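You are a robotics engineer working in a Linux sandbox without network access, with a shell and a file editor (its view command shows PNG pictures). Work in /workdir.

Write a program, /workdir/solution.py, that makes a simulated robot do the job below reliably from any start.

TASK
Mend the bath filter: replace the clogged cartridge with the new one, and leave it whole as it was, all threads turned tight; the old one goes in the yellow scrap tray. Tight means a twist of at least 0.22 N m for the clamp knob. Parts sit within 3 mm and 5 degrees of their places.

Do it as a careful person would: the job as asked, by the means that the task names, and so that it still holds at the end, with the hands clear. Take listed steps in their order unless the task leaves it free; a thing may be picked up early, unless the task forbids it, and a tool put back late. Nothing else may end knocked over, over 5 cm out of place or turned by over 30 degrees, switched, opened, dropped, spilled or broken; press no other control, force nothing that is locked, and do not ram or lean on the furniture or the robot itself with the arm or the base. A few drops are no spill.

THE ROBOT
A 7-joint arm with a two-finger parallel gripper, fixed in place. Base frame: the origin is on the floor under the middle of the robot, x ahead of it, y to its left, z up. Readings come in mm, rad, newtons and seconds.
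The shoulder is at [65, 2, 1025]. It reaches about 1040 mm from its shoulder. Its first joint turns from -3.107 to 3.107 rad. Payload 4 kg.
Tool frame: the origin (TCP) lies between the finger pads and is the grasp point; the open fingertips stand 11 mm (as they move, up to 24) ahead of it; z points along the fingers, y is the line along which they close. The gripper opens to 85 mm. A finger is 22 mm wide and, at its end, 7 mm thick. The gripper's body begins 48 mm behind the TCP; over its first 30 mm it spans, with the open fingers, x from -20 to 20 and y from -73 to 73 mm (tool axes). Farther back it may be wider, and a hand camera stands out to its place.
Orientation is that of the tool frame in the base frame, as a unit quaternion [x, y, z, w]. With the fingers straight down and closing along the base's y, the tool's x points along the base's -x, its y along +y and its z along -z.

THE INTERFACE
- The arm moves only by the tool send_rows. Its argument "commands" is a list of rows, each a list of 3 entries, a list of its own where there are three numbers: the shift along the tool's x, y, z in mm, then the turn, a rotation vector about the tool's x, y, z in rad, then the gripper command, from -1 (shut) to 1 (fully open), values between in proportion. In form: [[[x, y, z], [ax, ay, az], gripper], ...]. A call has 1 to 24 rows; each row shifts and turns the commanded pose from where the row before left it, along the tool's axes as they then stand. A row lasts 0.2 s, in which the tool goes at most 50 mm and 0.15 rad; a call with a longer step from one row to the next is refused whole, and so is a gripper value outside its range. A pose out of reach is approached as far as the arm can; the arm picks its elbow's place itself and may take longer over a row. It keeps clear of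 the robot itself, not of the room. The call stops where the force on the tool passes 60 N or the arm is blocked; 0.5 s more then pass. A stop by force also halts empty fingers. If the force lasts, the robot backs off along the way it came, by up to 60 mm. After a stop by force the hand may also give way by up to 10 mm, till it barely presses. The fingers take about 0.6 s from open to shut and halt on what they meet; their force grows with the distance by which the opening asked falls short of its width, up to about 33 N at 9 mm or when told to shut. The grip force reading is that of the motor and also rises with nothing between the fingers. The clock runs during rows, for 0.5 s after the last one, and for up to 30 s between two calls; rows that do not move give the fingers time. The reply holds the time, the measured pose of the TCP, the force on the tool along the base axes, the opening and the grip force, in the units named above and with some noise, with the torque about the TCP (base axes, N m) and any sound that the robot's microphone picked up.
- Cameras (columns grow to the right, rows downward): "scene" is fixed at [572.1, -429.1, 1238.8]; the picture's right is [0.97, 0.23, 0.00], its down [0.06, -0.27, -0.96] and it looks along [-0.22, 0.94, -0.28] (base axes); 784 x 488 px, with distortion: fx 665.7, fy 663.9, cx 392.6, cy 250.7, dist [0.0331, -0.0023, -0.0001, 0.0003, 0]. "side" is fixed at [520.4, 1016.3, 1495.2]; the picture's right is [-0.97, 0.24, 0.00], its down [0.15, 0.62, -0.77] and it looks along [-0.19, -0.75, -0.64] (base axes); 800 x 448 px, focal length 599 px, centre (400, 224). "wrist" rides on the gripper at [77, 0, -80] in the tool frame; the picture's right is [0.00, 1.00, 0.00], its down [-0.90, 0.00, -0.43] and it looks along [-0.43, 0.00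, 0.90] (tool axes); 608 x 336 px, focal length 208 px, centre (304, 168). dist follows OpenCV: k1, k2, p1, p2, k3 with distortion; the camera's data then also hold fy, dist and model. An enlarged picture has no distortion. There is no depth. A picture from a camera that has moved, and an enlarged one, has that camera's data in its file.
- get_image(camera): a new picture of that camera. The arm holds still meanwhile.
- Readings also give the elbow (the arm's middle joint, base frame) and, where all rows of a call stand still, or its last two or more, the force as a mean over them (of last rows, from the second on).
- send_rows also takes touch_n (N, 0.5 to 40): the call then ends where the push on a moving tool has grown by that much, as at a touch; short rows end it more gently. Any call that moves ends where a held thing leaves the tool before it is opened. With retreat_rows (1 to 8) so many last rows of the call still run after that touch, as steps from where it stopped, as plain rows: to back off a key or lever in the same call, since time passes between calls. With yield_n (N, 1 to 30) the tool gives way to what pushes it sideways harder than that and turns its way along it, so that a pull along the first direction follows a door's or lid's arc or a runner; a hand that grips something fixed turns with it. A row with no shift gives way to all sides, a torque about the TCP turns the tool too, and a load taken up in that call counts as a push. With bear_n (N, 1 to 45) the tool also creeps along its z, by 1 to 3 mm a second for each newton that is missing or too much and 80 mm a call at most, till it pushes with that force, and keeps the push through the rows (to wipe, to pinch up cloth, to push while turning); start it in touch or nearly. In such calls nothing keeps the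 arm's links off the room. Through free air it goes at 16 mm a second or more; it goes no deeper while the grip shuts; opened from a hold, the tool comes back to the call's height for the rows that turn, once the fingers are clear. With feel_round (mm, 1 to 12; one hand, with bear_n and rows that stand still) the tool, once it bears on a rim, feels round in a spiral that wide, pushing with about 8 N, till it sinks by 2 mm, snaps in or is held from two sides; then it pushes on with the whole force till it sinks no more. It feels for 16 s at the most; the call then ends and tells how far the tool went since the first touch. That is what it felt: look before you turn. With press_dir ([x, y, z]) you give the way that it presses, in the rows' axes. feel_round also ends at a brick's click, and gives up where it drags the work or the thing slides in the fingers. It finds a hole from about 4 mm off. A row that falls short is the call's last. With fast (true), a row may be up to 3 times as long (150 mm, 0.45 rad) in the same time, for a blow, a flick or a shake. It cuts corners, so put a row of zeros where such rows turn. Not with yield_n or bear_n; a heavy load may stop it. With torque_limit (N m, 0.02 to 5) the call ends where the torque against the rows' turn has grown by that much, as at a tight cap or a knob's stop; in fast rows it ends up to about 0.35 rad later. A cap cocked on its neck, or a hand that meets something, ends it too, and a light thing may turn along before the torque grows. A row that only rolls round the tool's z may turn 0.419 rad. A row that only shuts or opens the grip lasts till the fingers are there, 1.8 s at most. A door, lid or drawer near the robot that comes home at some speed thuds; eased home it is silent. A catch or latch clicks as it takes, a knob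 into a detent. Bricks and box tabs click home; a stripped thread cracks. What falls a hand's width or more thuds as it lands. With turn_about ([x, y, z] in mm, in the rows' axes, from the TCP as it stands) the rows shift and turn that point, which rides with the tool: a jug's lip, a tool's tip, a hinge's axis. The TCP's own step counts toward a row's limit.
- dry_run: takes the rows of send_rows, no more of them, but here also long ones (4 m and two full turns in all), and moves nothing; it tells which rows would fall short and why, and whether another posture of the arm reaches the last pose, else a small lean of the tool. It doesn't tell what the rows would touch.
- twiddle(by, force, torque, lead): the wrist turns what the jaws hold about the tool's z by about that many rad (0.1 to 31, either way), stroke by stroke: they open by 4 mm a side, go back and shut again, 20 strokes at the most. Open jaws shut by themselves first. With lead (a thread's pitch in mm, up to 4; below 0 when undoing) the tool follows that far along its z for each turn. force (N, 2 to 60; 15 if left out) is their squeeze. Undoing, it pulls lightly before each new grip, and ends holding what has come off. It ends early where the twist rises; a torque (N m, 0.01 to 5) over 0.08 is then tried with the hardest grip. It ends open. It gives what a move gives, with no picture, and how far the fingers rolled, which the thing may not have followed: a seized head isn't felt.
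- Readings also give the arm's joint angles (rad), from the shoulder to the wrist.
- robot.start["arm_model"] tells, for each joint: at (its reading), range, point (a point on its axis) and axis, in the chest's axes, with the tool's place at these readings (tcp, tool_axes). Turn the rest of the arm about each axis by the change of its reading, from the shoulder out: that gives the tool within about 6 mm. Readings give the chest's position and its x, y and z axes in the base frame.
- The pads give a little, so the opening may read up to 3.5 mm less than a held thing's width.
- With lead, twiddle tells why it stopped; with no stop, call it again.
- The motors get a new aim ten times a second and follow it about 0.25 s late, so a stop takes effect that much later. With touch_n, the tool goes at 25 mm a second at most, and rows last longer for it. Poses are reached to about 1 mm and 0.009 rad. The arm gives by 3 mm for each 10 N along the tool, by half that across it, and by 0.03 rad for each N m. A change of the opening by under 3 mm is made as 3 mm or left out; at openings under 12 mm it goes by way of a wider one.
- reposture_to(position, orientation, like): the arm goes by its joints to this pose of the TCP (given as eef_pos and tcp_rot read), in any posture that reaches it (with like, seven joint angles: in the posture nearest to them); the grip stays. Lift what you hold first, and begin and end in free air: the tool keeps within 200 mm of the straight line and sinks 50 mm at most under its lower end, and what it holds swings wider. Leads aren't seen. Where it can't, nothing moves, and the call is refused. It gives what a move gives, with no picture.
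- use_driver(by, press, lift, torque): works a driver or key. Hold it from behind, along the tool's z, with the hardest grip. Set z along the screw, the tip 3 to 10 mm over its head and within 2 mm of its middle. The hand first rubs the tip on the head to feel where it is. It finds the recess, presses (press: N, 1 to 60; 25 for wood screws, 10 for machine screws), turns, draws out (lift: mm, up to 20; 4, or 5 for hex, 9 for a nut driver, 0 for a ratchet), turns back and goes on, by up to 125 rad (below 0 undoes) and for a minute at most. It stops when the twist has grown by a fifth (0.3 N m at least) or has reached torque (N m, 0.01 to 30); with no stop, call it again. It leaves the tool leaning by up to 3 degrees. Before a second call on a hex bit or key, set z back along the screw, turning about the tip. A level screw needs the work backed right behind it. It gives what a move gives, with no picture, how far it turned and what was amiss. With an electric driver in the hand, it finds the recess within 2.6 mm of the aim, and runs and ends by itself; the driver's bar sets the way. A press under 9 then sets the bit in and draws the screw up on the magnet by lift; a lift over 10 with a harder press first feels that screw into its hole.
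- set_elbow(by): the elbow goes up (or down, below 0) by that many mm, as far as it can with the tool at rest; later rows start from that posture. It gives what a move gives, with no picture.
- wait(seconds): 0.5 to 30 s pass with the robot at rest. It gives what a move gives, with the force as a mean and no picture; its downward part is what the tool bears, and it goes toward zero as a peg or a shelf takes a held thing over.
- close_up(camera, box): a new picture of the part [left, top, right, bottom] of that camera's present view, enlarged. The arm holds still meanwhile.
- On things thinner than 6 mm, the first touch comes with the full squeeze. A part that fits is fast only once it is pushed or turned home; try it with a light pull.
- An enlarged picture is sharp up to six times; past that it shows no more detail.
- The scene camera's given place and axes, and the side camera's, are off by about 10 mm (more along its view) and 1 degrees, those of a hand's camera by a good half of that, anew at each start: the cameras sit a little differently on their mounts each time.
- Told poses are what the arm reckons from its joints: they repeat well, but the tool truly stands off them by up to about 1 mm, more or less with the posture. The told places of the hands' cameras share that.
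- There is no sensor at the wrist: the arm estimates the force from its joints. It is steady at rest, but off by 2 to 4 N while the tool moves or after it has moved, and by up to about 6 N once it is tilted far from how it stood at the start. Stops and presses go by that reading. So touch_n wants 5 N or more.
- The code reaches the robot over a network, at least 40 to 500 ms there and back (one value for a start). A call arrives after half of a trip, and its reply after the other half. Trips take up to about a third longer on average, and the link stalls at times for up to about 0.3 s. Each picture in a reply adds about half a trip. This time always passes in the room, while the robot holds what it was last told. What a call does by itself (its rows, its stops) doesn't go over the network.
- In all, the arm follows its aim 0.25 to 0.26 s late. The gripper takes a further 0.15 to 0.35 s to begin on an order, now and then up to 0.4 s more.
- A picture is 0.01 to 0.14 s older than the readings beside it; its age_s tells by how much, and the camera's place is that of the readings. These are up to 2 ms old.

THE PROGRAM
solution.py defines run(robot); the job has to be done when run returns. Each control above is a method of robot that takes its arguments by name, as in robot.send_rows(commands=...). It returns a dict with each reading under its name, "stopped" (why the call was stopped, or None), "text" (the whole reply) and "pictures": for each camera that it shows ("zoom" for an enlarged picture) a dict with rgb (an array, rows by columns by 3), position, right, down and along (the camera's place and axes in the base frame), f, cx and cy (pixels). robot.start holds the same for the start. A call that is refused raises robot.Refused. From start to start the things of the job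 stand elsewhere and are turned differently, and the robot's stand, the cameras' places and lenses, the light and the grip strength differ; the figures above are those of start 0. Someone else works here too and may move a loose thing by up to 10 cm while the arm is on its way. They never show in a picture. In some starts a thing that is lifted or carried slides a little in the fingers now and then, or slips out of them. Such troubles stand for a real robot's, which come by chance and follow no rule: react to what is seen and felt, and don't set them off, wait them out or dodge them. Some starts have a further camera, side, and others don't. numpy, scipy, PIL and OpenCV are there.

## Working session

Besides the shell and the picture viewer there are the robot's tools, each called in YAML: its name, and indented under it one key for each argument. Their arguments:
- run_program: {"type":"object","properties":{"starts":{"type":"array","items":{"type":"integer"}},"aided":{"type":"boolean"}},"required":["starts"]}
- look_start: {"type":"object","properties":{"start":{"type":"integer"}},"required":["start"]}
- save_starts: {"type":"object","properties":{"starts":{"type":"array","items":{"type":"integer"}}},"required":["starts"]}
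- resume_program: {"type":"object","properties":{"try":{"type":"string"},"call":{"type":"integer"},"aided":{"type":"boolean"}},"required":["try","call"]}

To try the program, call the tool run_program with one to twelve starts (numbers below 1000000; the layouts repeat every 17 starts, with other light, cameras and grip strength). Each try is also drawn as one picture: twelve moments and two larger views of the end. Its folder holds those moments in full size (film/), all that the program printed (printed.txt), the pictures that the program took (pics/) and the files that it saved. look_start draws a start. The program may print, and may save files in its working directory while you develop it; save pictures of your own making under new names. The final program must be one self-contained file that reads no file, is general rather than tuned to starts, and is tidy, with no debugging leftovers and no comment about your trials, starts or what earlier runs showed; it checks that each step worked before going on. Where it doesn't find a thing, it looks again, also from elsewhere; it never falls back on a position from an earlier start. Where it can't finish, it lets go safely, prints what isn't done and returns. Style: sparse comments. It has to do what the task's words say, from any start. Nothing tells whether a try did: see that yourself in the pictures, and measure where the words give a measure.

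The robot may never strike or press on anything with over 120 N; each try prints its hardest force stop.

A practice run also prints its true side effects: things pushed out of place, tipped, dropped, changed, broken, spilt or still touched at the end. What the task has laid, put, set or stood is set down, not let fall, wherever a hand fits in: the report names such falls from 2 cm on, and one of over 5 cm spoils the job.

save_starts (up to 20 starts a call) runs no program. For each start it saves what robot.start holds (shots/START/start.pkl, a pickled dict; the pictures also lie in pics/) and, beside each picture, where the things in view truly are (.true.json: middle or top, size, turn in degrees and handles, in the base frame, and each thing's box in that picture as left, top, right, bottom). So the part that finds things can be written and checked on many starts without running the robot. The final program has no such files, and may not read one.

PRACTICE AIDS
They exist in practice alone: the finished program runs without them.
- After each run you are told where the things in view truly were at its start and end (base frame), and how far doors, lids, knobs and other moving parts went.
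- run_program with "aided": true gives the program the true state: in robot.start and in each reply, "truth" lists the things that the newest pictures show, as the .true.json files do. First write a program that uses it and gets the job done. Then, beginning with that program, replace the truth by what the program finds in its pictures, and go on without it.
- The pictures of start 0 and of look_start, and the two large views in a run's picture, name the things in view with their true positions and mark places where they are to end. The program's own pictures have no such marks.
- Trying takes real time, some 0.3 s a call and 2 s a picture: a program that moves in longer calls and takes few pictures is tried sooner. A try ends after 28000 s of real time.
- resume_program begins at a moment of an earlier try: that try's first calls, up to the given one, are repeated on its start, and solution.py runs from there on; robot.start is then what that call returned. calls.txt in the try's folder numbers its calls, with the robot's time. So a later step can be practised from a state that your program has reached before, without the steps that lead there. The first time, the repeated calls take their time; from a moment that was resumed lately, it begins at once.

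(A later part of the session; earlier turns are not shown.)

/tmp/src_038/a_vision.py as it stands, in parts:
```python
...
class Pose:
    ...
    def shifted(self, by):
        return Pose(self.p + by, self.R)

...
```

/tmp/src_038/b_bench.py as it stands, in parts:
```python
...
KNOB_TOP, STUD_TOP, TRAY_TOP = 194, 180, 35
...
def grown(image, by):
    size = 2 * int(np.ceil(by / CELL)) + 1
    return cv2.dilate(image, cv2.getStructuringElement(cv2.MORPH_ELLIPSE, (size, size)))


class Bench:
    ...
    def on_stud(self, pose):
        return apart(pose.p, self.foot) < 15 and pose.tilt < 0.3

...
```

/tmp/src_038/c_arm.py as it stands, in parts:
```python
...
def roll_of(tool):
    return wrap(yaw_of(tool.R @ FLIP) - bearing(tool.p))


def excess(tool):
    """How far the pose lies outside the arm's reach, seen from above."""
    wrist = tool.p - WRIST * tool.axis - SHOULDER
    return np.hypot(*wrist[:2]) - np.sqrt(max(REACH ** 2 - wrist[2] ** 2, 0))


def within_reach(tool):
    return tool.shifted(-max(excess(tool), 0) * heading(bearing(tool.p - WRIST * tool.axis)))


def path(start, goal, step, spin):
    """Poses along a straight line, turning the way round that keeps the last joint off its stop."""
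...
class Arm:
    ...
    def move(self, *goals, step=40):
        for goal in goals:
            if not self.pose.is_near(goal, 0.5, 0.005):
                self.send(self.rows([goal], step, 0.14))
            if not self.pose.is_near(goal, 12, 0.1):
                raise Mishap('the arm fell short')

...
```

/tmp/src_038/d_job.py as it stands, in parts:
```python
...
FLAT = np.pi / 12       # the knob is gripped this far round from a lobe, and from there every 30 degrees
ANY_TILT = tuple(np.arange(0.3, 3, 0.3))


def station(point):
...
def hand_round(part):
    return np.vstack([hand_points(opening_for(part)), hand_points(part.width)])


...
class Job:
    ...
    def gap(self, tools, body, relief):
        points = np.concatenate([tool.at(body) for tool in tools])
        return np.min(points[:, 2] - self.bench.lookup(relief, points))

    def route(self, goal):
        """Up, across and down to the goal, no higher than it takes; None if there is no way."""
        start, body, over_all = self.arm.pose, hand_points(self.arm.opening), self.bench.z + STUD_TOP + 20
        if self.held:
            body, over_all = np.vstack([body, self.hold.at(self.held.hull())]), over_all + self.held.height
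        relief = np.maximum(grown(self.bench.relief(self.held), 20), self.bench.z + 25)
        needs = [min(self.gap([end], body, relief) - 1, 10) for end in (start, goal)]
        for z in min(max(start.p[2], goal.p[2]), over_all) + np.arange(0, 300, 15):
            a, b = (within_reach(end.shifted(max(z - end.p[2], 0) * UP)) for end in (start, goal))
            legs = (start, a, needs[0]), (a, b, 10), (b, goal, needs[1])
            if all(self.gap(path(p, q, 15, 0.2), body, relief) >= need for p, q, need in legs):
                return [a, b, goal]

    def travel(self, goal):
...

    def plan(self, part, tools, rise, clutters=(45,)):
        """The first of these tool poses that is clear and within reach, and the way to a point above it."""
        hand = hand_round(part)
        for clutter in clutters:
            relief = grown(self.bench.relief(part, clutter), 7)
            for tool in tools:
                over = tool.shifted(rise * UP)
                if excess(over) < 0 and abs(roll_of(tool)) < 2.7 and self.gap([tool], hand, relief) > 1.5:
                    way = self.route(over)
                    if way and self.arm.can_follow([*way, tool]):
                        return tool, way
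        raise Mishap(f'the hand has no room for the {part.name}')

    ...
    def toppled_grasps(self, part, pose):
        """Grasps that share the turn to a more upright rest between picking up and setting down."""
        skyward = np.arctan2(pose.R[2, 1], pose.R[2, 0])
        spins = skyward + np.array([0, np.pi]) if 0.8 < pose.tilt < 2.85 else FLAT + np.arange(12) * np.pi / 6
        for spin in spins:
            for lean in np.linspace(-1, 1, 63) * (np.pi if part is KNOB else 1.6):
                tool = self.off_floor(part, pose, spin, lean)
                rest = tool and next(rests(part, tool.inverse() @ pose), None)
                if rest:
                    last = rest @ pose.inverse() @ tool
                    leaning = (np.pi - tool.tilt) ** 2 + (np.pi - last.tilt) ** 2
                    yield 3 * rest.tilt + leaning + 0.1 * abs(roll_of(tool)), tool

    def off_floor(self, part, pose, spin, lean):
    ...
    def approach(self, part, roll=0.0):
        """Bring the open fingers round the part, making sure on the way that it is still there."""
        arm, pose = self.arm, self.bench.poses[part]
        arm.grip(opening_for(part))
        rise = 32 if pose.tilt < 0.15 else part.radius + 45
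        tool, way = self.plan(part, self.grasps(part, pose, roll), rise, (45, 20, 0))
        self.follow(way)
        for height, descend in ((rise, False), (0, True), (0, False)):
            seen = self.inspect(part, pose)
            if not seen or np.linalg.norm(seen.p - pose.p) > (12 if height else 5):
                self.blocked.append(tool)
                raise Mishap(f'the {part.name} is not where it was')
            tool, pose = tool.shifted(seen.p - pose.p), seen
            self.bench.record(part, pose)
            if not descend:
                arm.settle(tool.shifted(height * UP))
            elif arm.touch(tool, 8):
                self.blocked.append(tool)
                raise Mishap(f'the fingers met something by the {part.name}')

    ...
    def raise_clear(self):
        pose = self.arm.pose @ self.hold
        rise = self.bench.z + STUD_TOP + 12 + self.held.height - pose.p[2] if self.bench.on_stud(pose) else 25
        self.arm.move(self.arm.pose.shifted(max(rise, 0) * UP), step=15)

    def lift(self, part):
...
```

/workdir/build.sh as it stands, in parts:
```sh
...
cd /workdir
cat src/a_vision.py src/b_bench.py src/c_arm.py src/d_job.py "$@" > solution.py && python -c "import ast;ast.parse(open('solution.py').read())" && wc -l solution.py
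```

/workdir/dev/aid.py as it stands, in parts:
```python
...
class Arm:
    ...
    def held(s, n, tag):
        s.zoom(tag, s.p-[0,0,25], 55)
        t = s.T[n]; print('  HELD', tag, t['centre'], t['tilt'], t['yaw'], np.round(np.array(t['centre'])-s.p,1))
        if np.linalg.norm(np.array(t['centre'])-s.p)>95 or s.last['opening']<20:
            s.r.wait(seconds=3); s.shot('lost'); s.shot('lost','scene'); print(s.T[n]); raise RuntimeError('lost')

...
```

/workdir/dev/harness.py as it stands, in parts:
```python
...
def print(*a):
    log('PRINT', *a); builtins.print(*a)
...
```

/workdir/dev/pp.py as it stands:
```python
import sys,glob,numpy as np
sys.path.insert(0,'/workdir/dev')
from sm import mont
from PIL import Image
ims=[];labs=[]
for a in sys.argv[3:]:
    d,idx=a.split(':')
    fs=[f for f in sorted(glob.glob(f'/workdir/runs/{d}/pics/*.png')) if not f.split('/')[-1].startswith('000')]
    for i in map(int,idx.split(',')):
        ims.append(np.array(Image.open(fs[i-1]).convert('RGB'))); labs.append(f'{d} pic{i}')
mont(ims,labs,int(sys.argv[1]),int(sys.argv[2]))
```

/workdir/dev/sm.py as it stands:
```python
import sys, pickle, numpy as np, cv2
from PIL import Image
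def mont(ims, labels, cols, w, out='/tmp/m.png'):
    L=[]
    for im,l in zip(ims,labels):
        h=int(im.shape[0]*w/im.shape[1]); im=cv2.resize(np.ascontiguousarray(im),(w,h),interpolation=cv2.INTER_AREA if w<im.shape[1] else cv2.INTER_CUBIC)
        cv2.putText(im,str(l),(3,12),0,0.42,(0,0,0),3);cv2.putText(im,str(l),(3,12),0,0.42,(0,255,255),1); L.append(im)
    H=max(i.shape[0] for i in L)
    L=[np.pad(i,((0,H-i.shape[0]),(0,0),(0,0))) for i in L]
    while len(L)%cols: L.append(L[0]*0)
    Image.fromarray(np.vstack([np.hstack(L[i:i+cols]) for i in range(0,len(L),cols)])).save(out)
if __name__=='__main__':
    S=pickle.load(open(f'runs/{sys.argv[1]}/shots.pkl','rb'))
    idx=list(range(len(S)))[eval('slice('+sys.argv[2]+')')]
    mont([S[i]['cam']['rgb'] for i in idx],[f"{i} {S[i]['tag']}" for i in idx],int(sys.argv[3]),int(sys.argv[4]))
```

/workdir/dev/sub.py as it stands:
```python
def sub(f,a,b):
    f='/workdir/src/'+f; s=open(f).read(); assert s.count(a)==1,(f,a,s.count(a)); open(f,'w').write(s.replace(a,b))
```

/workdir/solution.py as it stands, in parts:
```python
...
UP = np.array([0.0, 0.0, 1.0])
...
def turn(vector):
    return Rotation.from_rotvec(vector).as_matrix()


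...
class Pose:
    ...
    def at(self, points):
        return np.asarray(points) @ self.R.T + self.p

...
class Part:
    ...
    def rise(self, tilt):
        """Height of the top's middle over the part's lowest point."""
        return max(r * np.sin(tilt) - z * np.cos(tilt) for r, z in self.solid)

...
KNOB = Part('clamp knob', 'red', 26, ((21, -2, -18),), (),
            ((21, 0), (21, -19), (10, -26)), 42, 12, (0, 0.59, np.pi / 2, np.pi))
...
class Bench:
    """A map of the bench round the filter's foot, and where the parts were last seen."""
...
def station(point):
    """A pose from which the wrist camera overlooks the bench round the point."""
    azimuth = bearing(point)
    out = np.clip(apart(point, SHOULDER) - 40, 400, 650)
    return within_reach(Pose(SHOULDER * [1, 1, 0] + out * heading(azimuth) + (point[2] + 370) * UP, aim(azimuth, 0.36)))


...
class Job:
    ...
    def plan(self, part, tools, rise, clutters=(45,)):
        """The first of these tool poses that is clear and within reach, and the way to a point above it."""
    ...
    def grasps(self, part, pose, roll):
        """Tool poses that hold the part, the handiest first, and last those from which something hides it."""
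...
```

```bash
cd /workdir; cat > dev/traytest.py <<'EOF'
import sys, numpy as np
exec(open('/workdir/solution.py').read())
class FakeArm:
    opening=63.0
    eye=Pose([77,0,-80])
    def can_follow(s, g): return True
def job(foot, tray, yaw):
    j=Job.__new__(Job); j.arm=FakeArm(); j.bench=Bench(np.array(foot,float)); j.bench.bare[:]=True
    j.bench.tray=Pose(tray, turn(np.radians(yaw)*UP)); j.held=None; j.blocked=[]
    return j
if __name__=='__main__':
  for foot,tray,yaw in (([601,347,760],[448.5,511,760],-53),([566,382,760],[358.5,561.4,760],-39)):
    j=job(foot,tray,yaw)
    for tilt,z in ((0,30),(np.pi,4),(0.59,4+KNOB.rise(0.59))):
      rows=[]
      for y in (0,12,24,36,46):
        row=''
        for x in (-50,-40,-28,-14,0,14,28,40,50):
            pose=Pose(j.bench.tray.at([x,y,z]), turn([0,tilt,0]))
            j.bench.poses[KNOB]=pose; j.arm.pose=station(pose.p*[1,1,0]+760*UP)
            try: j.plan(KNOB, j.grasps(KNOB,pose,0), 32 if tilt<0.15 else 66, *eval(sys.argv[1])); row+='o'
            except Mishap: row+='x'
        rows.append(row)
      print(round(tilt,2), rows)
EOF
time python dev/traytest.py "[(45,20,0)]"
```

```text
0 ['xooooooox', 'xooooooox', 'xxxoooxxx', 'xxxoooxxx', 'xxxxxxxxx']
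3.14 ['xooooooox', 'xooooooox', 'xxxoooxxx', 'xxxoooxxx', 'xxxxxxxxx']
0.59 ['xxxooooxx', 'xxxooooxx', 'xxxooooxx', 'xxxoxxxxx', 'xxxoxxxxx']
0 ['xooooooox', 'xooooooox', 'xxxoooxxx', 'xxxoooxxx', 'xxxxxxxxx']
3.14 ['xooooooox', 'xooooooox', 'xxxoooxxx', 'xxxoooxxx', 'xxxxxxxxx']
0.59 ['xxxooooxx', 'xxxooooxx', 'xxxoooxxx', 'xxxoxxxxx', 'xxxoxxxxx']
real	0m29.297s
user	0m28.697s
sys	0m0.748s
```

```bash
cd /workdir; cat > /tmp/ed.py <<'EOF'
import sys; sys.path.insert(0,'/workdir/dev')
from sub import sub
sub('d_job.py', '''    def plan(self, part, tools, rise, clutters=(45,)):
        """The first of these tool poses that is clear and within reach, and the way to a point above it."""
        hand = hand_round(part)
        for clutter in clutters:
            relief = grown(self.bench.relief(part, clutter), 7)
''', '''    def plan(self, part, tools, rise, cautions=CAUTIONS[:1]):
        """The first of these tool poses that is clear and within reach, and the way to a point above it."""
        hand = hand_round(part)
        for clutter, margin in cautions:
            relief = grown(self.bench.relief(part, clutter), margin)
''')
sub('d_job.py', "rise, (45, 20, 0))", "rise, CAUTIONS)")
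sub('d_job.py', '''ANY_TILT = tuple(np.arange(0.3, 3, 0.3))
''', '''ANY_TILT = tuple(np.arange(0.3, 3, 0.3))
CAUTIONS = (45, 7), (20, 7), (0, 7), (0, 0)     # the height given to unknown things, and the margin kept from all
''')
sub('d_job.py', '''            legs = (start, a, needs[0]), (a, b, 10), (b, goal, needs[1])
            if all(self.gap(path(p, q, 15, 0.2), body, relief) >= need for p, q, need in legs):
                return [a, b, goal]
''', '''            way = [a, *(within_reach(pose) for pose in path(a, b, 100, 0.4)[:-1] if excess(pose) > 0), b, goal]
            legs = zip([start, *way], way, [needs[0], *[10] * (len(way) - 2), needs[1]])
            if all(self.gap(path(p, q, 15, 0.2), body, relief) >= need for p, q, need in legs):
                return way
''')
sub('d_job.py', '''        rise = self.bench.z + STUD_TOP + 12 + self.held.height - pose.p[2] if self.bench.on_stud(pose) else 25
        self.arm.move(self.arm.pose.shifted(max(rise, 0) * UP), step=15)
''', '''        rise = self.bench.z + STUD_TOP + 12 + self.held.height - pose.p[2]
        self.arm.move(self.arm.pose.shifted(np.clip(rise, 0, 200 if self.bench.on_stud(pose) else 25) * UP), step=15)
''')
EOF
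python /tmp/ed.py; ./build.sh; time python dev/traytest.py "[CAUTIONS]"
```

```text
1333 solution.py
0 ['ooooooooo', 'ooooooooo', 'oooooooox', 'xxxoooxxx', 'xxooooxxx']
3.14 ['ooooooooo', 'ooooooooo', 'oooooooox', 'xxxoooxxx', 'xxooooxxx']
0.59 ['xxoooooxx', 'xxoooooox', 'xxoooooxx', 'xxoooooxx', 'xxooxxxxx']
0 ['xoooooooo', 'ooooooooo', 'oxooooooo', 'xxoooooxx', 'xxxoooxxx']
3.14 ['xoooooooo', 'ooooooooo', 'oxooooooo', 'xxoooooxx', 'xxxoooxxx']
0.59 ['xxoooooox', 'xxoooooox', 'xxoooooox', 'xxoooxxxx', 'xxoooxxxx']
real	0m28.743s
user	0m27.694s
sys	0m1.244s
```

```bash
cd /workdir; cat > /tmp/ed.py <<'EOF'
import sys; sys.path.insert(0,'/workdir/dev')
from sub import sub
sub('d_job.py', "(np.pi if part is KNOB else 1.6)", "(np.pi if part is KNOB else 1.75)")
sub('d_job.py', '''                    yield 3 * rest.tilt + leaning + 0.1 * abs(roll_of(tool)), tool
''', '''                    stretch = max(excess(tool.shifted(part.height * UP)), 0)
                    yield 3 * rest.tilt + leaning + 0.1 * abs(roll_of(tool)) + 0.02 * stretch, tool
''')
EOF
python /tmp/ed.py; echo "SEED, DROPS, ALWAYS = 1, 1, {0, 5}" > /tmp/seed.py; ./build.sh dev/harness.py dev/drops.py /tmp/seed.py
```

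```text
1458 solution.py
```

run_program:
  starts: [4,7,14,15,402,403,11,401,1,2,3,5]
  aided: true

```text
start 4: the program ran to its end; ended at 276 s after 223 calls; force stops 0; side effects: none; picture: runs/039_start4/film.png
truly, at the start (base frame, mm): new cartridge middle [719.0, 283.0, 810.0], turned -82.0 degrees; filter bowl middle [566.0, 382.0, 862.0], turned -45.0 degrees; clamp knob middle [566.0, 382.0, 941.0], turned -45.0 degrees; clogged cartridge middle [566.0, 382.0, 854.0], turned -45.0 degrees; yellow scrap tray top [337.0, 541.0, 764.0], turned -64.0 degrees; yellow scrap tray middle [337.0, 541.0, 777.0], turned -64.0 degrees
truly, at the end (base frame, mm): new cartridge middle [719.0, 283.0, 810.0], turned -82.0 degrees; filter bowl middle [566.0, 382.0, 862.0], turned -45.0 degrees; clamp knob middle [387.0, 517.0, 777.0], turned -71.0 degrees; clogged cartridge middle [566.0, 383.0, 854.0], turned -45.0 degrees; yellow scrap tray top [337.0, 541.0, 764.0], turned -64.0 degrees; filter base middle [566.0, 382.0, 850.0], turned -45.0 degrees
DROP clamp knob [360.0, 539.0, 982.0]
Mishap: test drop.
Mishap: the hand has no room for the clamp knob.
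Mishap: the hand has no room for the clamp knob.
Mishap: the hand has no room for the clamp knob.
Mishap: the hand has no room for the clamp knob.
Mishap: the hand has no room for the clamp knob.
Mishap: the hand has no room for the clamp knob.
Mishap: the hand has no room for the clamp knob.
Mishap: the hand has no room for the clamp knob.
Mishap: the hand has no room for the clamp knob.
Not done: taking the knob off, taking the bowl off, scrapping the clogged cartridge, fitting the new cartridge, fitting the bowl, screwing the knob on tight, checking the scrap tray

start 7: the program ran to its end; ended at 758 s after 576 calls; force stops 0; side effects: none; picture: runs/039_start7/film.png
truly, at the start (base frame, mm): new cartridge middle [618.0, 149.0, 810.0], turned 115.0 degrees; filter bowl middle [601.0, 347.0, 862.0], turned -45.0 degrees; clamp knob middle [601.0, 347.0, 941.0], turned -45.0 degrees; clogged cartridge middle [601.0, 347.0, 854.0], turned -45.0 degrees; yellow scrap tray top [451.0, 509.0, 764.0], turned -53.0 degrees
truly, at the end (base frame, mm): new cartridge middle [599.0, 345.0, 854.0], turned 132.0 degrees; filter bowl middle [600.0, 346.0, 862.0], turned 108.0 degrees; clamp knob middle [600.0, 345.0, 941.0], turned -65.0 degrees; clogged cartridge middle [453.0, 510.0, 814.0], turned -25.0 degrees; yellow scrap tray top [451.0, 509.0, 764.0], turned -53.0 degrees; filter base middle [600.0, 345.0, 850.0], turned -47.0 degrees; yellow scrap tray middle [451.0, 509.0, 777.0], turned -53.0 degrees
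DROP clamp knob [332.0, 610.0, 981.0]
Mishap: test drop.
DROP filter bowl [240.0, 623.0, 1094.0]
Mishap: test drop.
DROP clamp knob [333.0, 614.0, 950.0]
Mishap: test drop.
The filter is mended.

start 14: the program ran to its end; ended at 1130 s after 810 calls; force stops 0; side effects: bf knob on the floor; picture: runs/039_start14/film.png
truly, at the start (base frame, mm): new cartridge middle [758.0, 262.0, 810.0], turned -86.0 degrees; filter bowl middle [566.0, 382.0, 862.0], turned -45.0 degrees; clamp knob middle [566.0, 382.0, 941.0], turned -45.0 degrees; clogged cartridge middle [566.0, 382.0, 854.0], turned -45.0 degrees; yellow scrap tray top [362.0, 562.0, 764.0], turned -39.0 degrees
truly, at the end (base frame, mm): new cartridge middle [566.0, 381.0, 854.0], turned -68.0 degrees; filter bowl middle [566.0, 382.0, 862.0], turned -45.0 degrees; clamp knob middle [-1880.0, 230.0, 21.0], turned -51.0 degrees; clogged cartridge middle [358.0, 566.0, 814.0], turned -19.0 degrees; yellow scrap tray top [363.0, 562.0, 764.0], turned -39.0 degrees; filter base middle [566.0, 382.0, 850.0], turned -45.0 degrees; yellow scrap tray middle [363.0, 562.0, 777.0], turned -39.0 degrees
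DROP clamp knob [353.0, 552.0, 982.0]
Mishap: test drop.
Mishap: the clamp knob is not where it was.
DROP clamp knob [506.0, 429.0, 983.0]
Mishap: test drop.
Mishap: the clamp knob is nowhere to be seen.
Mishap: the clamp knob is nowhere to be seen.
Mishap: the clamp knob is nowhere to be seen.
Mishap: the clamp knob is nowhere to be seen.
Mishap: the clamp knob is nowhere to be seen.
Mishap: the clamp knob is nowhere to be seen.
Mishap: the clamp knob is nowhere to be seen.
Mishap: the clamp knob is nowhere to be seen.
Mishap: the clamp knob is nowhere to be seen.
Not done: screwing the knob on tight, checking the scrap tray

start 15: the program ran to its end; ended at 1323 s after 956 calls; force stops 0; side effects: none; picture: runs/039_start15/film.png
truly, at the start (base frame, mm): new cartridge middle [668.0, 141.0, 810.0], turned -95.0 degrees; filter bowl middle [530.0, 276.0, 862.0], turned -45.0 degrees; clamp knob middle [530.0, 276.0, 941.0], turned -45.0 degrees; clogged cartridge middle [530.0, 276.0, 854.0], turned -45.0 degrees; yellow scrap tray top [308.0, 417.0, 764.0], turned -56.0 degrees
truly, at the end (base frame, mm): new cartridge middle [530.0, 275.0, 854.0], turned -77.0 degrees; filter bowl middle [530.0, 275.0, 862.0], turned -91.0 degrees; clamp knob middle [695.0, 899.0, 781.0], turned 72.0 degrees; clogged cartridge middle [297.0, 415.0, 814.0], turned -14.0 degrees; yellow scrap tray top [302.0, 414.0, 764.0], turned -54.0 degrees; filter base middle [530.0, 276.0, 850.0], turned -45.0 degrees; yellow scrap tray middle [302.0, 414.0, 777.0], turned -54.0 degrees
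DROP clamp knob [467.0, 406.0, 980.0]
Mishap: test drop.
Mishap: stopped in row 5: the held thing left the tool; the commanded pose is now the measured one.
DROP filter bowl [407.0, 434.0, 1094.0]
Mishap: test drop.
Mishap: stopped in row 5: the held thing left the tool; the commanded pose is now the measured one.
Mishap: the clamp knob is not where it was.
Mishap: the clamp knob is nowhere to be seen.
Mishap: the clamp knob is nowhere to be seen.
Mishap: the clamp knob is nowhere to be seen.
Mishap: the clamp knob is nowhere to be seen.
Mishap: the clamp knob is nowhere to be seen.
Mishap: the clamp knob is nowhere to be seen.
Mishap: the clamp knob is nowhere to be seen.
Mishap: the clamp knob is nowhere to be seen.
Mishap: the clamp knob is nowhere to be seen.
Not done: screwing the knob on tight, checking the scrap tray

start 402: the program ran to its end; ended at 760 s after 584 calls; force stops 0; side effects: none; picture: runs/039_start402/film.png
truly, at the start (base frame, mm): new cartridge middle [791.0, 181.0, 810.0], turned -142.0 degrees; filter bowl middle [601.0, 346.0, 862.0], turned -45.0 degrees; clamp knob middle [601.0, 346.0, 941.0], turned -45.0 degrees; clogged cartridge middle [601.0, 346.0, 854.0], turned -45.0 degrees; yellow scrap tray top [383.0, 490.0, 764.0], turned -67.0 degrees
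truly, at the end (base frame, mm): new cartridge middle [601.0, 346.0, 854.0], turned -123.0 degrees; filter bowl middle [602.0, 346.0, 862.0], turned -45.0 degrees; clamp knob middle [423.0, 453.0, 780.0], turned -6.0 degrees; clogged cartridge middle [379.0, 491.0, 814.0], turned -21.0 degrees; yellow scrap tray top [383.0, 490.0, 764.0], turned -68.0 degrees; filter base middle [601.0, 347.0, 850.0], turned -45.0 degrees; yellow scrap tray middle [383.0, 490.0, 777.0], turned -68.0 degrees
DROP clamp knob [495.0, 447.0, 980.0]
Mishap: test drop.
DROP clamp knob [494.0, 447.0, 984.0]
Mishap: test drop.
Mishap: the hand has no room for the clamp knob.
Mishap: the hand has no room for the clamp knob.
Mishap: the hand has no room for the clamp knob.
Mishap: the hand has no room for the clamp knob.
Mishap: the hand has no room for the clamp knob.
Mishap: the hand has no room for the clamp knob.
Mishap: the hand has no room for the clamp knob.
Mishap: the hand has no room for the clamp knob.
Mishap: the hand has no room for the clamp knob.
Not done: screwing the knob on tight, checking the scrap tray

start 403: the program ran to its end; ended at 1102 s after 761 calls; force stops 0; side effects: none; picture: runs/039_start403/film.png
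truly, at the start (base frame, mm): new cartridge middle [708.0, 157.0, 810.0], turned 102.0 degrees; filter bowl middle [530.0, 276.0, 862.0], turned -45.0 degrees; clamp knob middle [530.0, 276.0, 941.0], turned -45.0 degrees; clogged cartridge middle [530.0, 276.0, 854.0], turned -45.0 degrees; yellow scrap tray top [322.0, 417.0, 764.0], turned -63.0 degrees; yellow scrap tray middle [322.0, 417.0, 777.0], turned -63.0 degrees
truly, at the end (base frame, mm): new cartridge middle [530.0, 276.0, 854.0], turned 118.0 degrees; filter bowl middle [530.0, 276.0, 862.0], turned -43.0 degrees; clamp knob middle [530.0, 275.0, 941.0], turned -57.0 degrees; clogged cartridge middle [317.0, 413.0, 814.0], turned -17.0 degrees; yellow scrap tray top [316.0, 409.0, 764.0], turned -63.0 degrees; filter base middle [530.0, 275.0, 850.0], turned -46.0 degrees; yellow scrap tray middle [316.0, 409.0, 777.0], turned -63.0 degrees
DROP clamp knob [422.0, 551.0, 980.0]
Mishap: test drop.
Mishap: the clamp knob did not stay put.
DROP filter bowl [385.0, 463.0, 1094.0]
Mishap: test drop.
Mishap: the filter bowl is not where it was.
DROP clamp knob [494.0, 370.0, 983.0]
Mishap: test drop.
The filter is mended.

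start 11: the program ran to its end; ended at 1064 s after 875 calls; force stops 5, the hardest at 68 N; side effects: none; picture: runs/039_start11/film.png
truly, at the start (base frame, mm): new cartridge middle [791.0, 181.0, 810.0], turned -142.0 degrees; filter bowl middle [601.0, 347.0, 862.0], turned -45.0 degrees; clamp knob middle [601.0, 347.0, 941.0], turned -45.0 degrees; clogged cartridge middle [601.0, 347.0, 854.0], turned -45.0 degrees; yellow scrap tray top [382.0, 490.0, 764.0], turned -67.0 degrees
truly, at the end (base frame, mm): new cartridge middle [756.0, 252.0, 788.0], turned -53.0 degrees; filter bowl middle [649.0, 175.0, 826.0], turned -45.0 degrees; clamp knob middle [314.0, 640.0, 773.0], turned -97.0 degrees; clogged cartridge middle [381.0, 491.0, 814.0], turned -19.0 degrees; yellow scrap tray top [378.0, 488.0, 764.0], turned -67.0 degrees; filter base middle [601.0, 347.0, 850.0], turned -45.0 degrees; yellow scrap tray middle [378.0, 488.0, 777.0], turned -67.0 degrees
Mishap: the knob was lost from sight.
Mishap: stopped in row 16: the force on the tool passed its limit at 60 N (the readings are from after the stop); the commanded pose is now the measured one.
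Mishap: stopped in row 16: the force on the tool passed its limit at 68 N (the readings are from after the stop); the commanded pose is now the measured one.
Mishap: stopped in row 17: the force on the tool passed its limit at 60 N (the readings are from after the stop); the commanded pose is now the measured one.
Mishap: stopped in row 17: the force on the tool passed its limit at 60 N (the readings are from after the stop); the commanded pose is now the measured one.
Mishap: stopped in row 15: the force on the tool passed its limit at 60 N (the readings are from after the stop); the commanded pose is now the measured one.
Mishap: the knob was lost from sight.
DROP clamp knob [386.0, 543.0, 982.0]
Mishap: test drop.
Mishap: the clamp knob is not where it was.
Mishap: there is no good grip on the clamp knob.
DROP new cartridge [669.0, 258.0, 1055.0]
Mishap: test drop.
Mishap: the hand has no room for the new cartridge.
Mishap: the hand has no room for the new cartridge.
Mishap: the hand has no room for the new cartridge.
Mishap: the hand has no room for the new cartridge.
Mishap: the hand has no room for the new cartridge.
Mishap: the hand has no room for the new cartridge.
Mishap: the hand has no room for the new cartridge.
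Mishap: the hand has no room for the new cartridge.
Mishap: the hand has no room for the new cartridge.
Not done: fitting the new cartridge, fitting the bowl, screwing the knob on tight, checking the scrap tray

start 401: the program ran to its end; ended at 1141 s after 676 calls; force stops 0; side effects: none; picture: runs/039_start401/film.png
truly, at the start (base frame, mm): new cartridge middle [627.0, 190.0, 810.0], turned 149.0 degrees; filter bowl middle [530.0, 417.0, 862.0], turned -45.0 degrees; clamp knob middle [530.0, 417.0, 941.0], turned -45.0 degrees; clogged cartridge middle [530.0, 417.0, 854.0], turned -45.0 degrees; yellow scrap tray top [295.0, 528.0, 764.0], turned -61.0 degrees
truly, at the end (base frame, mm): new cartridge middle [531.0, 417.0, 854.0], turned 143.0 degrees; filter bowl middle [531.0, 418.0, 862.0], turned -45.0 degrees; clamp knob middle [530.0, 418.0, 941.0], turned 76.0 degrees; clogged cartridge middle [294.0, 528.0, 814.0], turned -20.0 degrees; yellow scrap tray top [296.0, 529.0, 764.0], turned -61.0 degrees; filter base middle [530.0, 418.0, 850.0], turned -45.0 degrees; yellow scrap tray middle [296.0, 529.0, 777.0], turned -61.0 degrees
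DROP clamp knob [457.0, 526.0, 982.0]
Mishap: test drop.
DROP new cartridge [627.0, 190.0, 1053.0]
Mishap: test drop.
DROP clamp knob [502.0, 460.0, 986.0]
Mishap: test drop.
The filter is mended.

start 1: the program ran to its end; ended at 889 s after 602 calls; force stops 0; side effects: bf knob on the floor; picture: runs/039_start1/film.png
truly, at the start (base frame, mm): new cartridge middle [605.0, 37.0, 810.0], turned 145.0 degrees; filter bowl middle [460.0, 276.0, 862.0], turned -45.0 degrees; clamp knob middle [460.0, 276.0, 941.0], turned -45.0 degrees; clogged cartridge middle [460.0, 276.0, 854.0], turned -45.0 degrees; yellow scrap tray top [255.0, 395.0, 764.0], turned -14.0 degrees
truly, at the end (base frame, mm): new cartridge middle [605.0, 37.0, 810.0], turned 145.0 degrees; filter bowl middle [460.0, 276.0, 862.0], turned -45.0 degrees; clamp knob middle [1136.0, 329.0, 21.0], turned 46.0 degrees; clogged cartridge middle [460.0, 276.0, 854.0], turned -45.0 degrees; yellow scrap tray top [255.0, 395.0, 764.0], turned -14.0 degrees; filter base middle [460.0, 276.0, 850.0], turned -45.0 degrees; yellow scrap tray middle [255.0, 395.0, 777.0], turned -14.0 degrees
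DROP clamp knob [531.0, 243.0, 979.0]
Mishap: test drop.
Mishap: the hand has no room for the clamp knob.
Mishap: the hand has no room for the clamp knob.
Mishap: the clamp knob is nowhere to be seen.
Mishap: the clamp knob is nowhere to be seen.
Mishap: the clamp knob is nowhere to be seen.
Mishap: the clamp knob is nowhere to be seen.
Mishap: the clamp knob is nowhere to be seen.
Mishap: the clamp knob is nowhere to be seen.
Mishap: the clamp knob is nowhere to be seen.
Not done: taking the knob off, taking the bowl off, scrapping the clogged cartridge, fitting the new cartridge, fitting the bowl, screwing the knob on tight, checking the scrap tray

start 2: the program ran to its end; ended at 396 s after 319 calls; force stops 0; side effects: none; picture: runs/039_start2/film.png
truly, at the start (base frame, mm): new cartridge middle [720.0, 191.0, 810.0], turned 15.0 degrees; filter bowl middle [601.0, 347.0, 862.0], turned -45.0 degrees; clamp knob middle [601.0, 347.0, 941.0], turned -45.0 degrees; clogged cartridge middle [601.0, 347.0, 854.0], turned -45.0 degrees; yellow scrap tray top [434.0, 501.0, 764.0], turned -49.0 degrees
truly, at the end (base frame, mm): new cartridge middle [720.0, 191.0, 810.0], turned 15.0 degrees; filter bowl middle [29.0, 836.0, 800.0], turned -64.0 degrees; clamp knob middle [349.0, 743.0, 773.0], turned -70.0 degrees; clogged cartridge middle [601.0, 347.0, 854.0], turned -45.0 degrees; yellow scrap tray top [438.0, 495.0, 764.0], turned -50.0 degrees; filter base middle [601.0, 347.0, 850.0], turned -45.0 degrees; yellow scrap tray middle [438.0, 495.0, 777.0], turned -50.0 degrees
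DROP clamp knob [408.0, 537.0, 981.0]
Mishap: test drop.
DROP filter bowl [418.0, 485.0, 1093.0]
Mishap: test drop.
Mishap: the hand has no room for the filter bowl.
Mishap: the hand has no room for the filter bowl.
Mishap: the hand has no room for the filter bowl.
Mishap: the hand has no room for the filter bowl.
Mishap: the hand has no room for the filter bowl.
Mishap: the hand has no room for the filter bowl.
Mishap: the hand has no room for the filter bowl.
Mishap: the hand has no room for the filter bowl.
Mishap: the hand has no room for the filter bowl.
Not done: taking the bowl off, scrapping the clogged cartridge, fitting the new cartridge, fitting the bowl, screwing the knob on tight, checking the scrap tray

start 3: the program ran to its end; ended at 1246 s after 906 calls; force stops 0; side effects: bf clogged on the floor; bf clogged was dropped, not set down; picture: runs/039_start3/film.png
truly, at the start (base frame, mm): new cartridge middle [758.0, 126.0, 810.0], turned 17.0 degrees; filter bowl middle [601.0, 276.0, 862.0], turned -45.0 degrees; clamp knob middle [601.0, 276.0, 941.0], turned -45.0 degrees; clogged cartridge middle [601.0, 276.0, 854.0], turned -45.0 degrees; yellow scrap tray top [370.0, 396.0, 764.0], turned -81.0 degrees
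truly, at the end (base frame, mm): new cartridge middle [758.0, 126.0, 810.0], turned 17.0 degrees; filter bowl middle [389.0, 573.0, 826.0], turned -11.0 degrees; clamp knob middle [483.0, 537.0, 773.0], turned 67.0 degrees; clogged cartridge middle [348.0, 64.0, 28.0], turned -33.0 degrees; yellow scrap tray top [341.0, 409.0, 764.0], turned -86.0 degrees; filter base middle [601.0, 276.0, 850.0], turned -45.0 degrees
DROP clamp knob [532.0, 416.0, 980.0]
Mishap: test drop.
Mishap: the clamp knob is not where it was.
Mishap: the clamp knob did not stay put.
DROP clogged cartridge [468.0, 345.0, 1048.0]
Mishap: test drop.
Mishap: the clogged cartridge is nowhere to be seen.
Mishap: the clogged cartridge is nowhere to be seen.
Mishap: the clogged cartridge is nowhere to be seen.
Mishap: the clogged cartridge is nowhere to be seen.
Mishap: the clogged cartridge is nowhere to be seen.
Mishap: the clogged cartridge is nowhere to be seen.
Mishap: the clogged cartridge is nowhere to be seen.
Mishap: the clogged cartridge is nowhere to be seen.
Mishap: the clogged cartridge is nowhere to be seen.
Not done: scrapping the clogged cartridge, fitting the new cartridge, fitting the bowl, screwing the knob on tight, checking the scrap tray

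start 5: the program ran to its end; ended at 778 s after 599 calls; force stops 0; side effects: bf clogged was dropped, not set down; picture: runs/039_start5/film.png
truly, at the start (base frame, mm): new cartridge middle [614.0, 275.0, 810.0], turned 28.0 degrees; filter bowl middle [459.0, 347.0, 862.0], turned -45.0 degrees; clamp knob middle [459.0, 347.0, 941.0], turned -45.0 degrees; clogged cartridge middle [459.0, 347.0, 854.0], turned -45.0 degrees; yellow scrap tray top [279.0, 533.0, 764.0], turned -50.0 degrees; yellow scrap tray middle [279.0, 533.0, 777.0], turned -50.0 degrees
truly, at the end (base frame, mm): new cartridge middle [458.0, 347.0, 854.0], turned 42.0 degrees; filter bowl middle [459.0, 346.0, 862.0], turned -45.0 degrees; clamp knob middle [459.0, 346.0, 941.0], turned -18.0 degrees; clogged cartridge middle [263.0, 568.0, 792.0], turned 38.0 degrees; yellow scrap tray top [247.0, 580.0, 764.0], turned -47.0 degrees; filter base middle [459.0, 346.0, 850.0], turned -45.0 degrees
DROP clamp knob [331.0, 490.0, 980.0]
Mishap: test drop.
DROP clogged cartridge [279.0, 538.0, 1048.0]
Mishap: test drop.
DROP clamp knob [433.0, 374.0, 984.0]
Mishap: test drop.
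Mishap: there is no clear way up.
Mishap: there is no clear way up.
Mishap: there is no clear way up.
Mishap: there is no clear way up.
Mishap: there is no clear way up.
Mishap: the clamp knob did not stay put.
The filter is mended.
```

```bash
cd /workdir; head -75 runs/039_start11/log.txt | cut -c1-260
```

```text
calibrate
sight_knob scene
   #1 pic1 {'camera': 'scene'}
   #2 pic2 {'camera': 'scene', 'box': [358, 222, 489, 303]}
 -> sight_knob None (None None) 
sight_knob wrist
   #3 pic3 {'camera': 'wrist'}
   #4 pic4 {'camera': 'wrist', 'box': [441, 205, 542, 261]}
 -> sight_knob None (None None) 
sight_knob side
   #5 pic5 {'camera': 'side'}
   #6 pic6 {'camera': 'side', 'box': [452, 188, 586, 262]}
 -> sight_knob None (P[605.8, 361.8, 933.3]/0.5 view) 
BASE ([601.0, 347.0, 850.0], -45.0)
   #7 repo 0 {'position': [572.4839048725946, 339.6380959716721, 1168.0]} t 9.8 [572.6, 339.3, 1168.2] F [0.1, 0.6, -1.2] -0.03 o 85.1 0.1 j [0.7, 0.5, 0.3, 0.9, -0.2, 1.4, 0.1] 
   #8 send 1  t 10.6 [572.8, 339.6, 1167.9] F [-0.2, 0.2, -2.2] 0.0 o 85.1 0.1 j [0.7, 0.5, 0.3, 0.9, -0.2, 1.4, 0.1] 
sight_knob wrist [605.79, 361.79, 933.31]
   #9 pic7 {'camera': 'wrist'}
   #10 pic8 {'camera': 'wrist', 'box': [262, 129, 363, 185]}
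 -> sight_knob None (P[607.5, 348.4, 962.2]/0.0 view) 
   #11 pic9 {'camera': 'wrist'}
   #12 send 3  t 12.8 [607.2, 348.6, 1073.2] F [0.5, 0.4, -1.5] 0.03 o 85.1 0.0 j [0.7, 0.5, 0.3, 1.1, -0.2, 1.1, 0.1] 
sight_knob wrist [607.49, 348.39, 962.2]
   #13 pic10 {'camera': 'wrist'}
   #14 pic11 {'camera': 'wrist', 'box': [238, 161, 367, 233]}
 -> sight_knob None (P[607.1, 348.4, 962.8]/0.3 view) 
   #15 send 3  t 14.9 [606.8, 348.0, 1021.5] F [-0.7, 1.4, -0.5] 0.05 o 85.1 0.0 j [0.6, 0.9, 0.2, 0.5, -0.2, 1.7, 0.1] 
sight_knob wrist [607.08, 348.43, 962.84]
   #16 pic12 {'camera': 'wrist'}
   #17 pic13 {'camera': 'wrist', 'box': [218, 128, 387, 222]}
 -> sight_knob None (P[609.0, 349.5, 959.8]/0.1 view) 
   #18 send 15  t 19.2 [603.8, 346.0, 991.3] F [0.5, 0.5, -0.7] 0.13 o 85.1 0.1 j [0.5, 0.9, -0.1, 0.6, 0.1, 1.6, 2.0] 
sight_knob wrist [603.04, 345.7, 956.95]
   #19 pic14 {'camera': 'wrist'}
   #20 pic15 {'camera': 'wrist', 'box': [196, 127, 412, 246]}
 -> sight_knob None (P[719.5, 62.8, -123.3]/0.1 view) 
   #21 send 24  t 25.5 [691.1, 234.3, 822.4] F [0.1, 1.1, -1.0] 0.09 o 85.1 0.0 j [0.5, 1.1, 0.5, 0.8, -0.4, 1.3, -0.9] 
   #22 send 7  t 27.9 [716.9, 200.9, 773.0] F [0.0, 1.6, -0.8] -0.13 o 85.1 0.0 j [0.5, 1.2, 0.6, 0.7, -0.6, 1.3, -1.8] 
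sight_knob wrist [717.38, 201.74, 737.33]
   #23 pic16 {'camera': 'wrist'}
 -> sight_knob None (None None) 
 !! calibrate the knob was lost from sight
PRINT Mishap: the knob was lost from sight.
calibrate
sight_knob scene
   #24 pic17 {'camera': 'scene'}
   #25 pic18 {'camera': 'scene', 'box': [358, 222, 489, 303]}
 -> sight_knob None (None None) 
sight_knob wrist
   #26 pic19 {'camera': 'wrist'}
 -> sight_knob None (None None) 
sight_knob side
   #27 pic20 {'camera': 'side'}
 -> sight_knob None (None None) 
   #28 repo 0 {'position': [515.8306258069713, 93.38789216572816, 1130.0]} t 35.2 [516.1, 93.9, 1129.9] F [1.7, 0.7, -2.8] -0.15 o 85.1 0.0 j [0.2, 0.1, -0.0, 1.5, 0.0, 1.1, -0.0] 
   #29 send 1  t 36.1 [515.6, 92.8, 1129.5] F [1.4, 1.1, -2.6] -0.17 o 85.1 0.1 j [0.2, 0.1, -0.0, 1.6, 0.0, 1.1, -0.0] 
sight_knob scene
   #30 pic21 {'camera': 'scene'}
   #31 pic22 {'camera': 'scene', 'box': [359, 221, 490, 302]}
 -> sight_knob None (None None) 
sight_knob wrist
   #32 pic23 {'camera': 'wrist'}
   #33 pic24 {'camera': 'wrist', 'box': [56, 37, 179, 105]}
 -> sight_knob None (None None) 
sight_knob side
   #34 pic25 {'camera': 'side'}
   #35 pic26 {'camera': 'side', 'box': [452, 188, 586, 262]}
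 -> sight_knob None (P[606.2, 361.5, 934.4]/0.5 view) 
   #36 repo 0 {'position': [572.8456183877249, 339.32877426938666, 1110.4123127676958]} t 40.4 [572.5, 340.3, 1109.9] F [0.0, 0.1, -2.2] 0.12 o 85.1 0.0 j [0.6, 0.5, 0.1, 1.1, -0.0, 1.2, 0.0] 
   #37 send 1  t 41.3 [572.7, 338.5, 1111.5] F [0.5, 0.3, -3.3] 0.16 o 85.1 0.0 j [0.6, 0.5, 0.1, 1.1, -0.0, 1.2, 0.0] 
sight_knob wrist [606.16, 361.46, 934.41]
   #38 pic27 {'camera': 'wrist'}
   #39 pic28 {'camera': 'wrist', 'box': [254, 126, 371, 190]}
 -> sight_knob None (P[607.5, 348.5, 963.2]/0.1 view) 
   #40 pic29 {'camera': 'wrist'}
```

View /workdir/runs/039_start11/film.png

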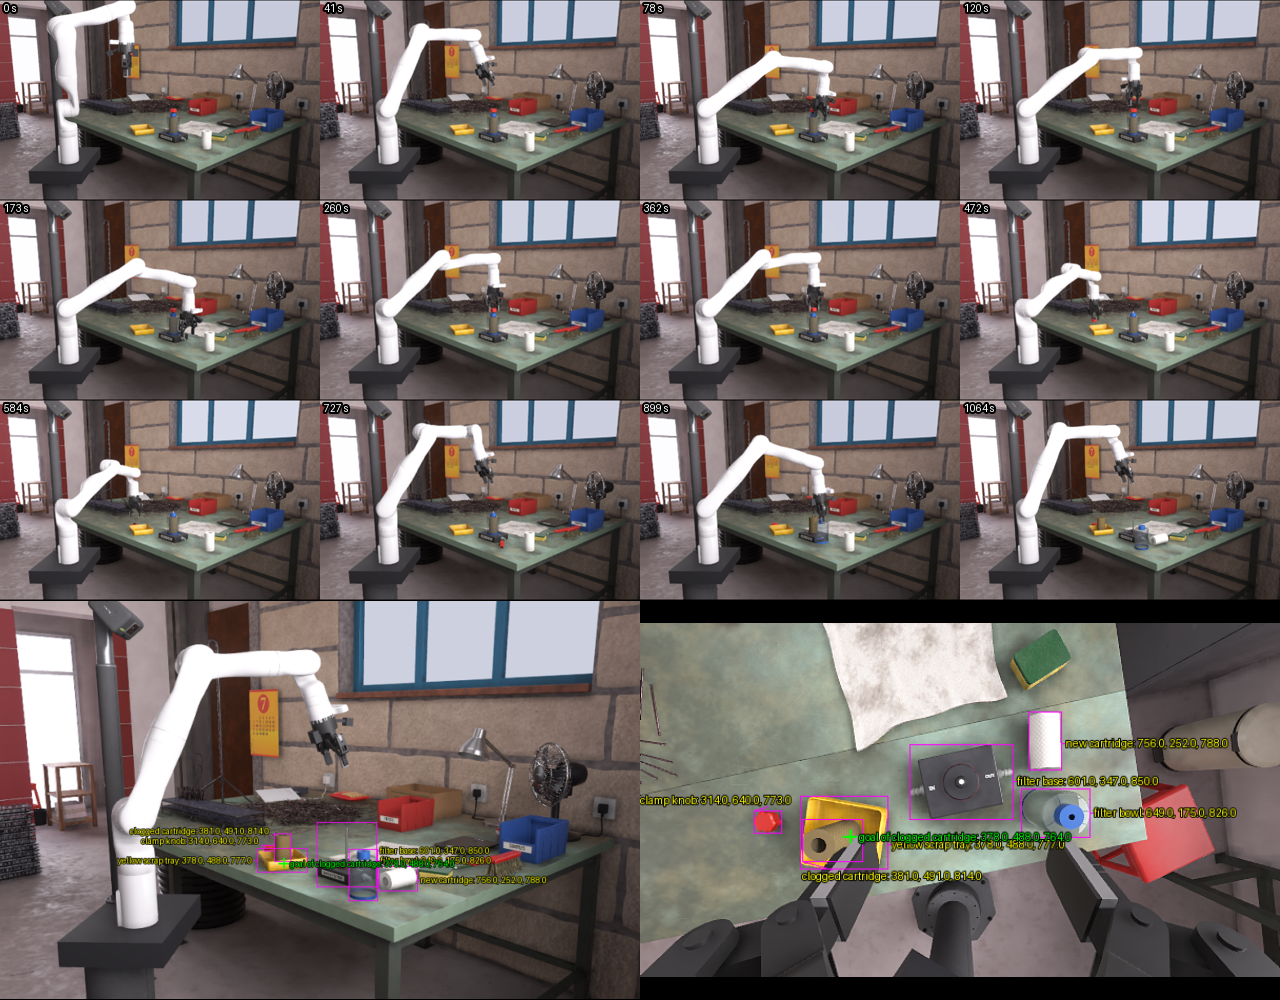

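```bash
cd /workdir; python dev/pp.py 3 520 039_start11:2,4,6,13,14,15
```

```text
(no output)
```

View /tmp/m.png

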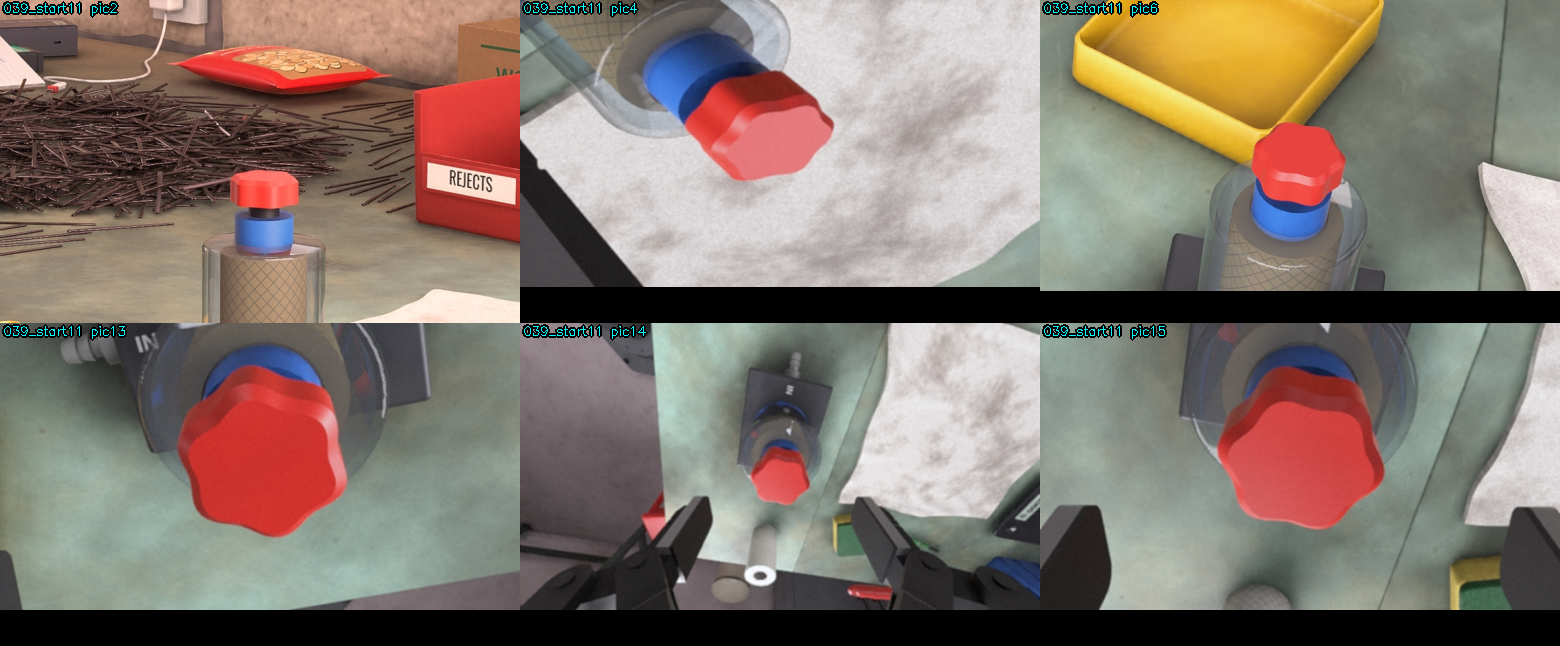

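```bash
cd /workdir; cat dev/pp.py; cat dev/findtest.py | head -40; ls runs/039_start11/pics | head -12; cat runs/039_start11/pics/$(ls runs/039_start11/pics | grep json | sed -n 2p)
```

```text
import sys,glob,numpy as np
sys.path.insert(0,'/workdir/dev')
from sm import mont
from PIL import Image
ims=[];labs=[]
for a in sys.argv[3:]:
    d,idx=a.split(':')
    fs=[f for f in sorted(glob.glob(f'/workdir/runs/{d}/pics/*.png')) if not f.split('/')[-1].startswith('000')]
    for i in map(int,idx.split(',')):
        ims.append(np.array(Image.open(fs[i-1]).convert('RGB'))); labs.append(f'{d} pic{i}')
mont(ims,labs,int(sys.argv[1]),int(sys.argv[2]))
import sys,pickle,json,numpy as np
sys.path[:0]=['dev','src']
exec(open('src/a_vision.py').read()+open('src/b_bench.py').read())
SHOULDER=np.array([65,2,1025.])
np.set_printoptions(suppress=True,linewidth=170)
for i in range(17):
    s=pickle.load(open(f'shots/{i}/start.pkl','rb'))
    T={t['name']:t for t in json.load(open(f'shots/{i}/pics/000_scene.true.json'))['things']}
    k=np.array(T['clamp knob']['centre'])+[0,0,13]
    for c in s['pictures']:
        v=View(s['pictures'][c])
        print(i,c,[(np.round(p-k),has_blue_under(v,p)) for p in red_patches(v) if np.linalg.norm(p-SHOULDER)<1100])
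000_scene.json
000_scene.png
000_side.json
000_side.png
000_wrist.json
000_wrist.png
001_scene.json
001_scene.png
002_zoom.json
002_zoom.png
003_wrist.json
003_wrist.png
{"position": [1184.5, -250.1, 1805.6], "right": [0.5105, 0.8599, 0.0], "down": [0.6283, -0.3731, -0.6827], "along": [-0.587, 0.3485, -0.7307], "f": 615.4, "cx": 400.0, "cy": 224.0, "age_s": 0.113}
```

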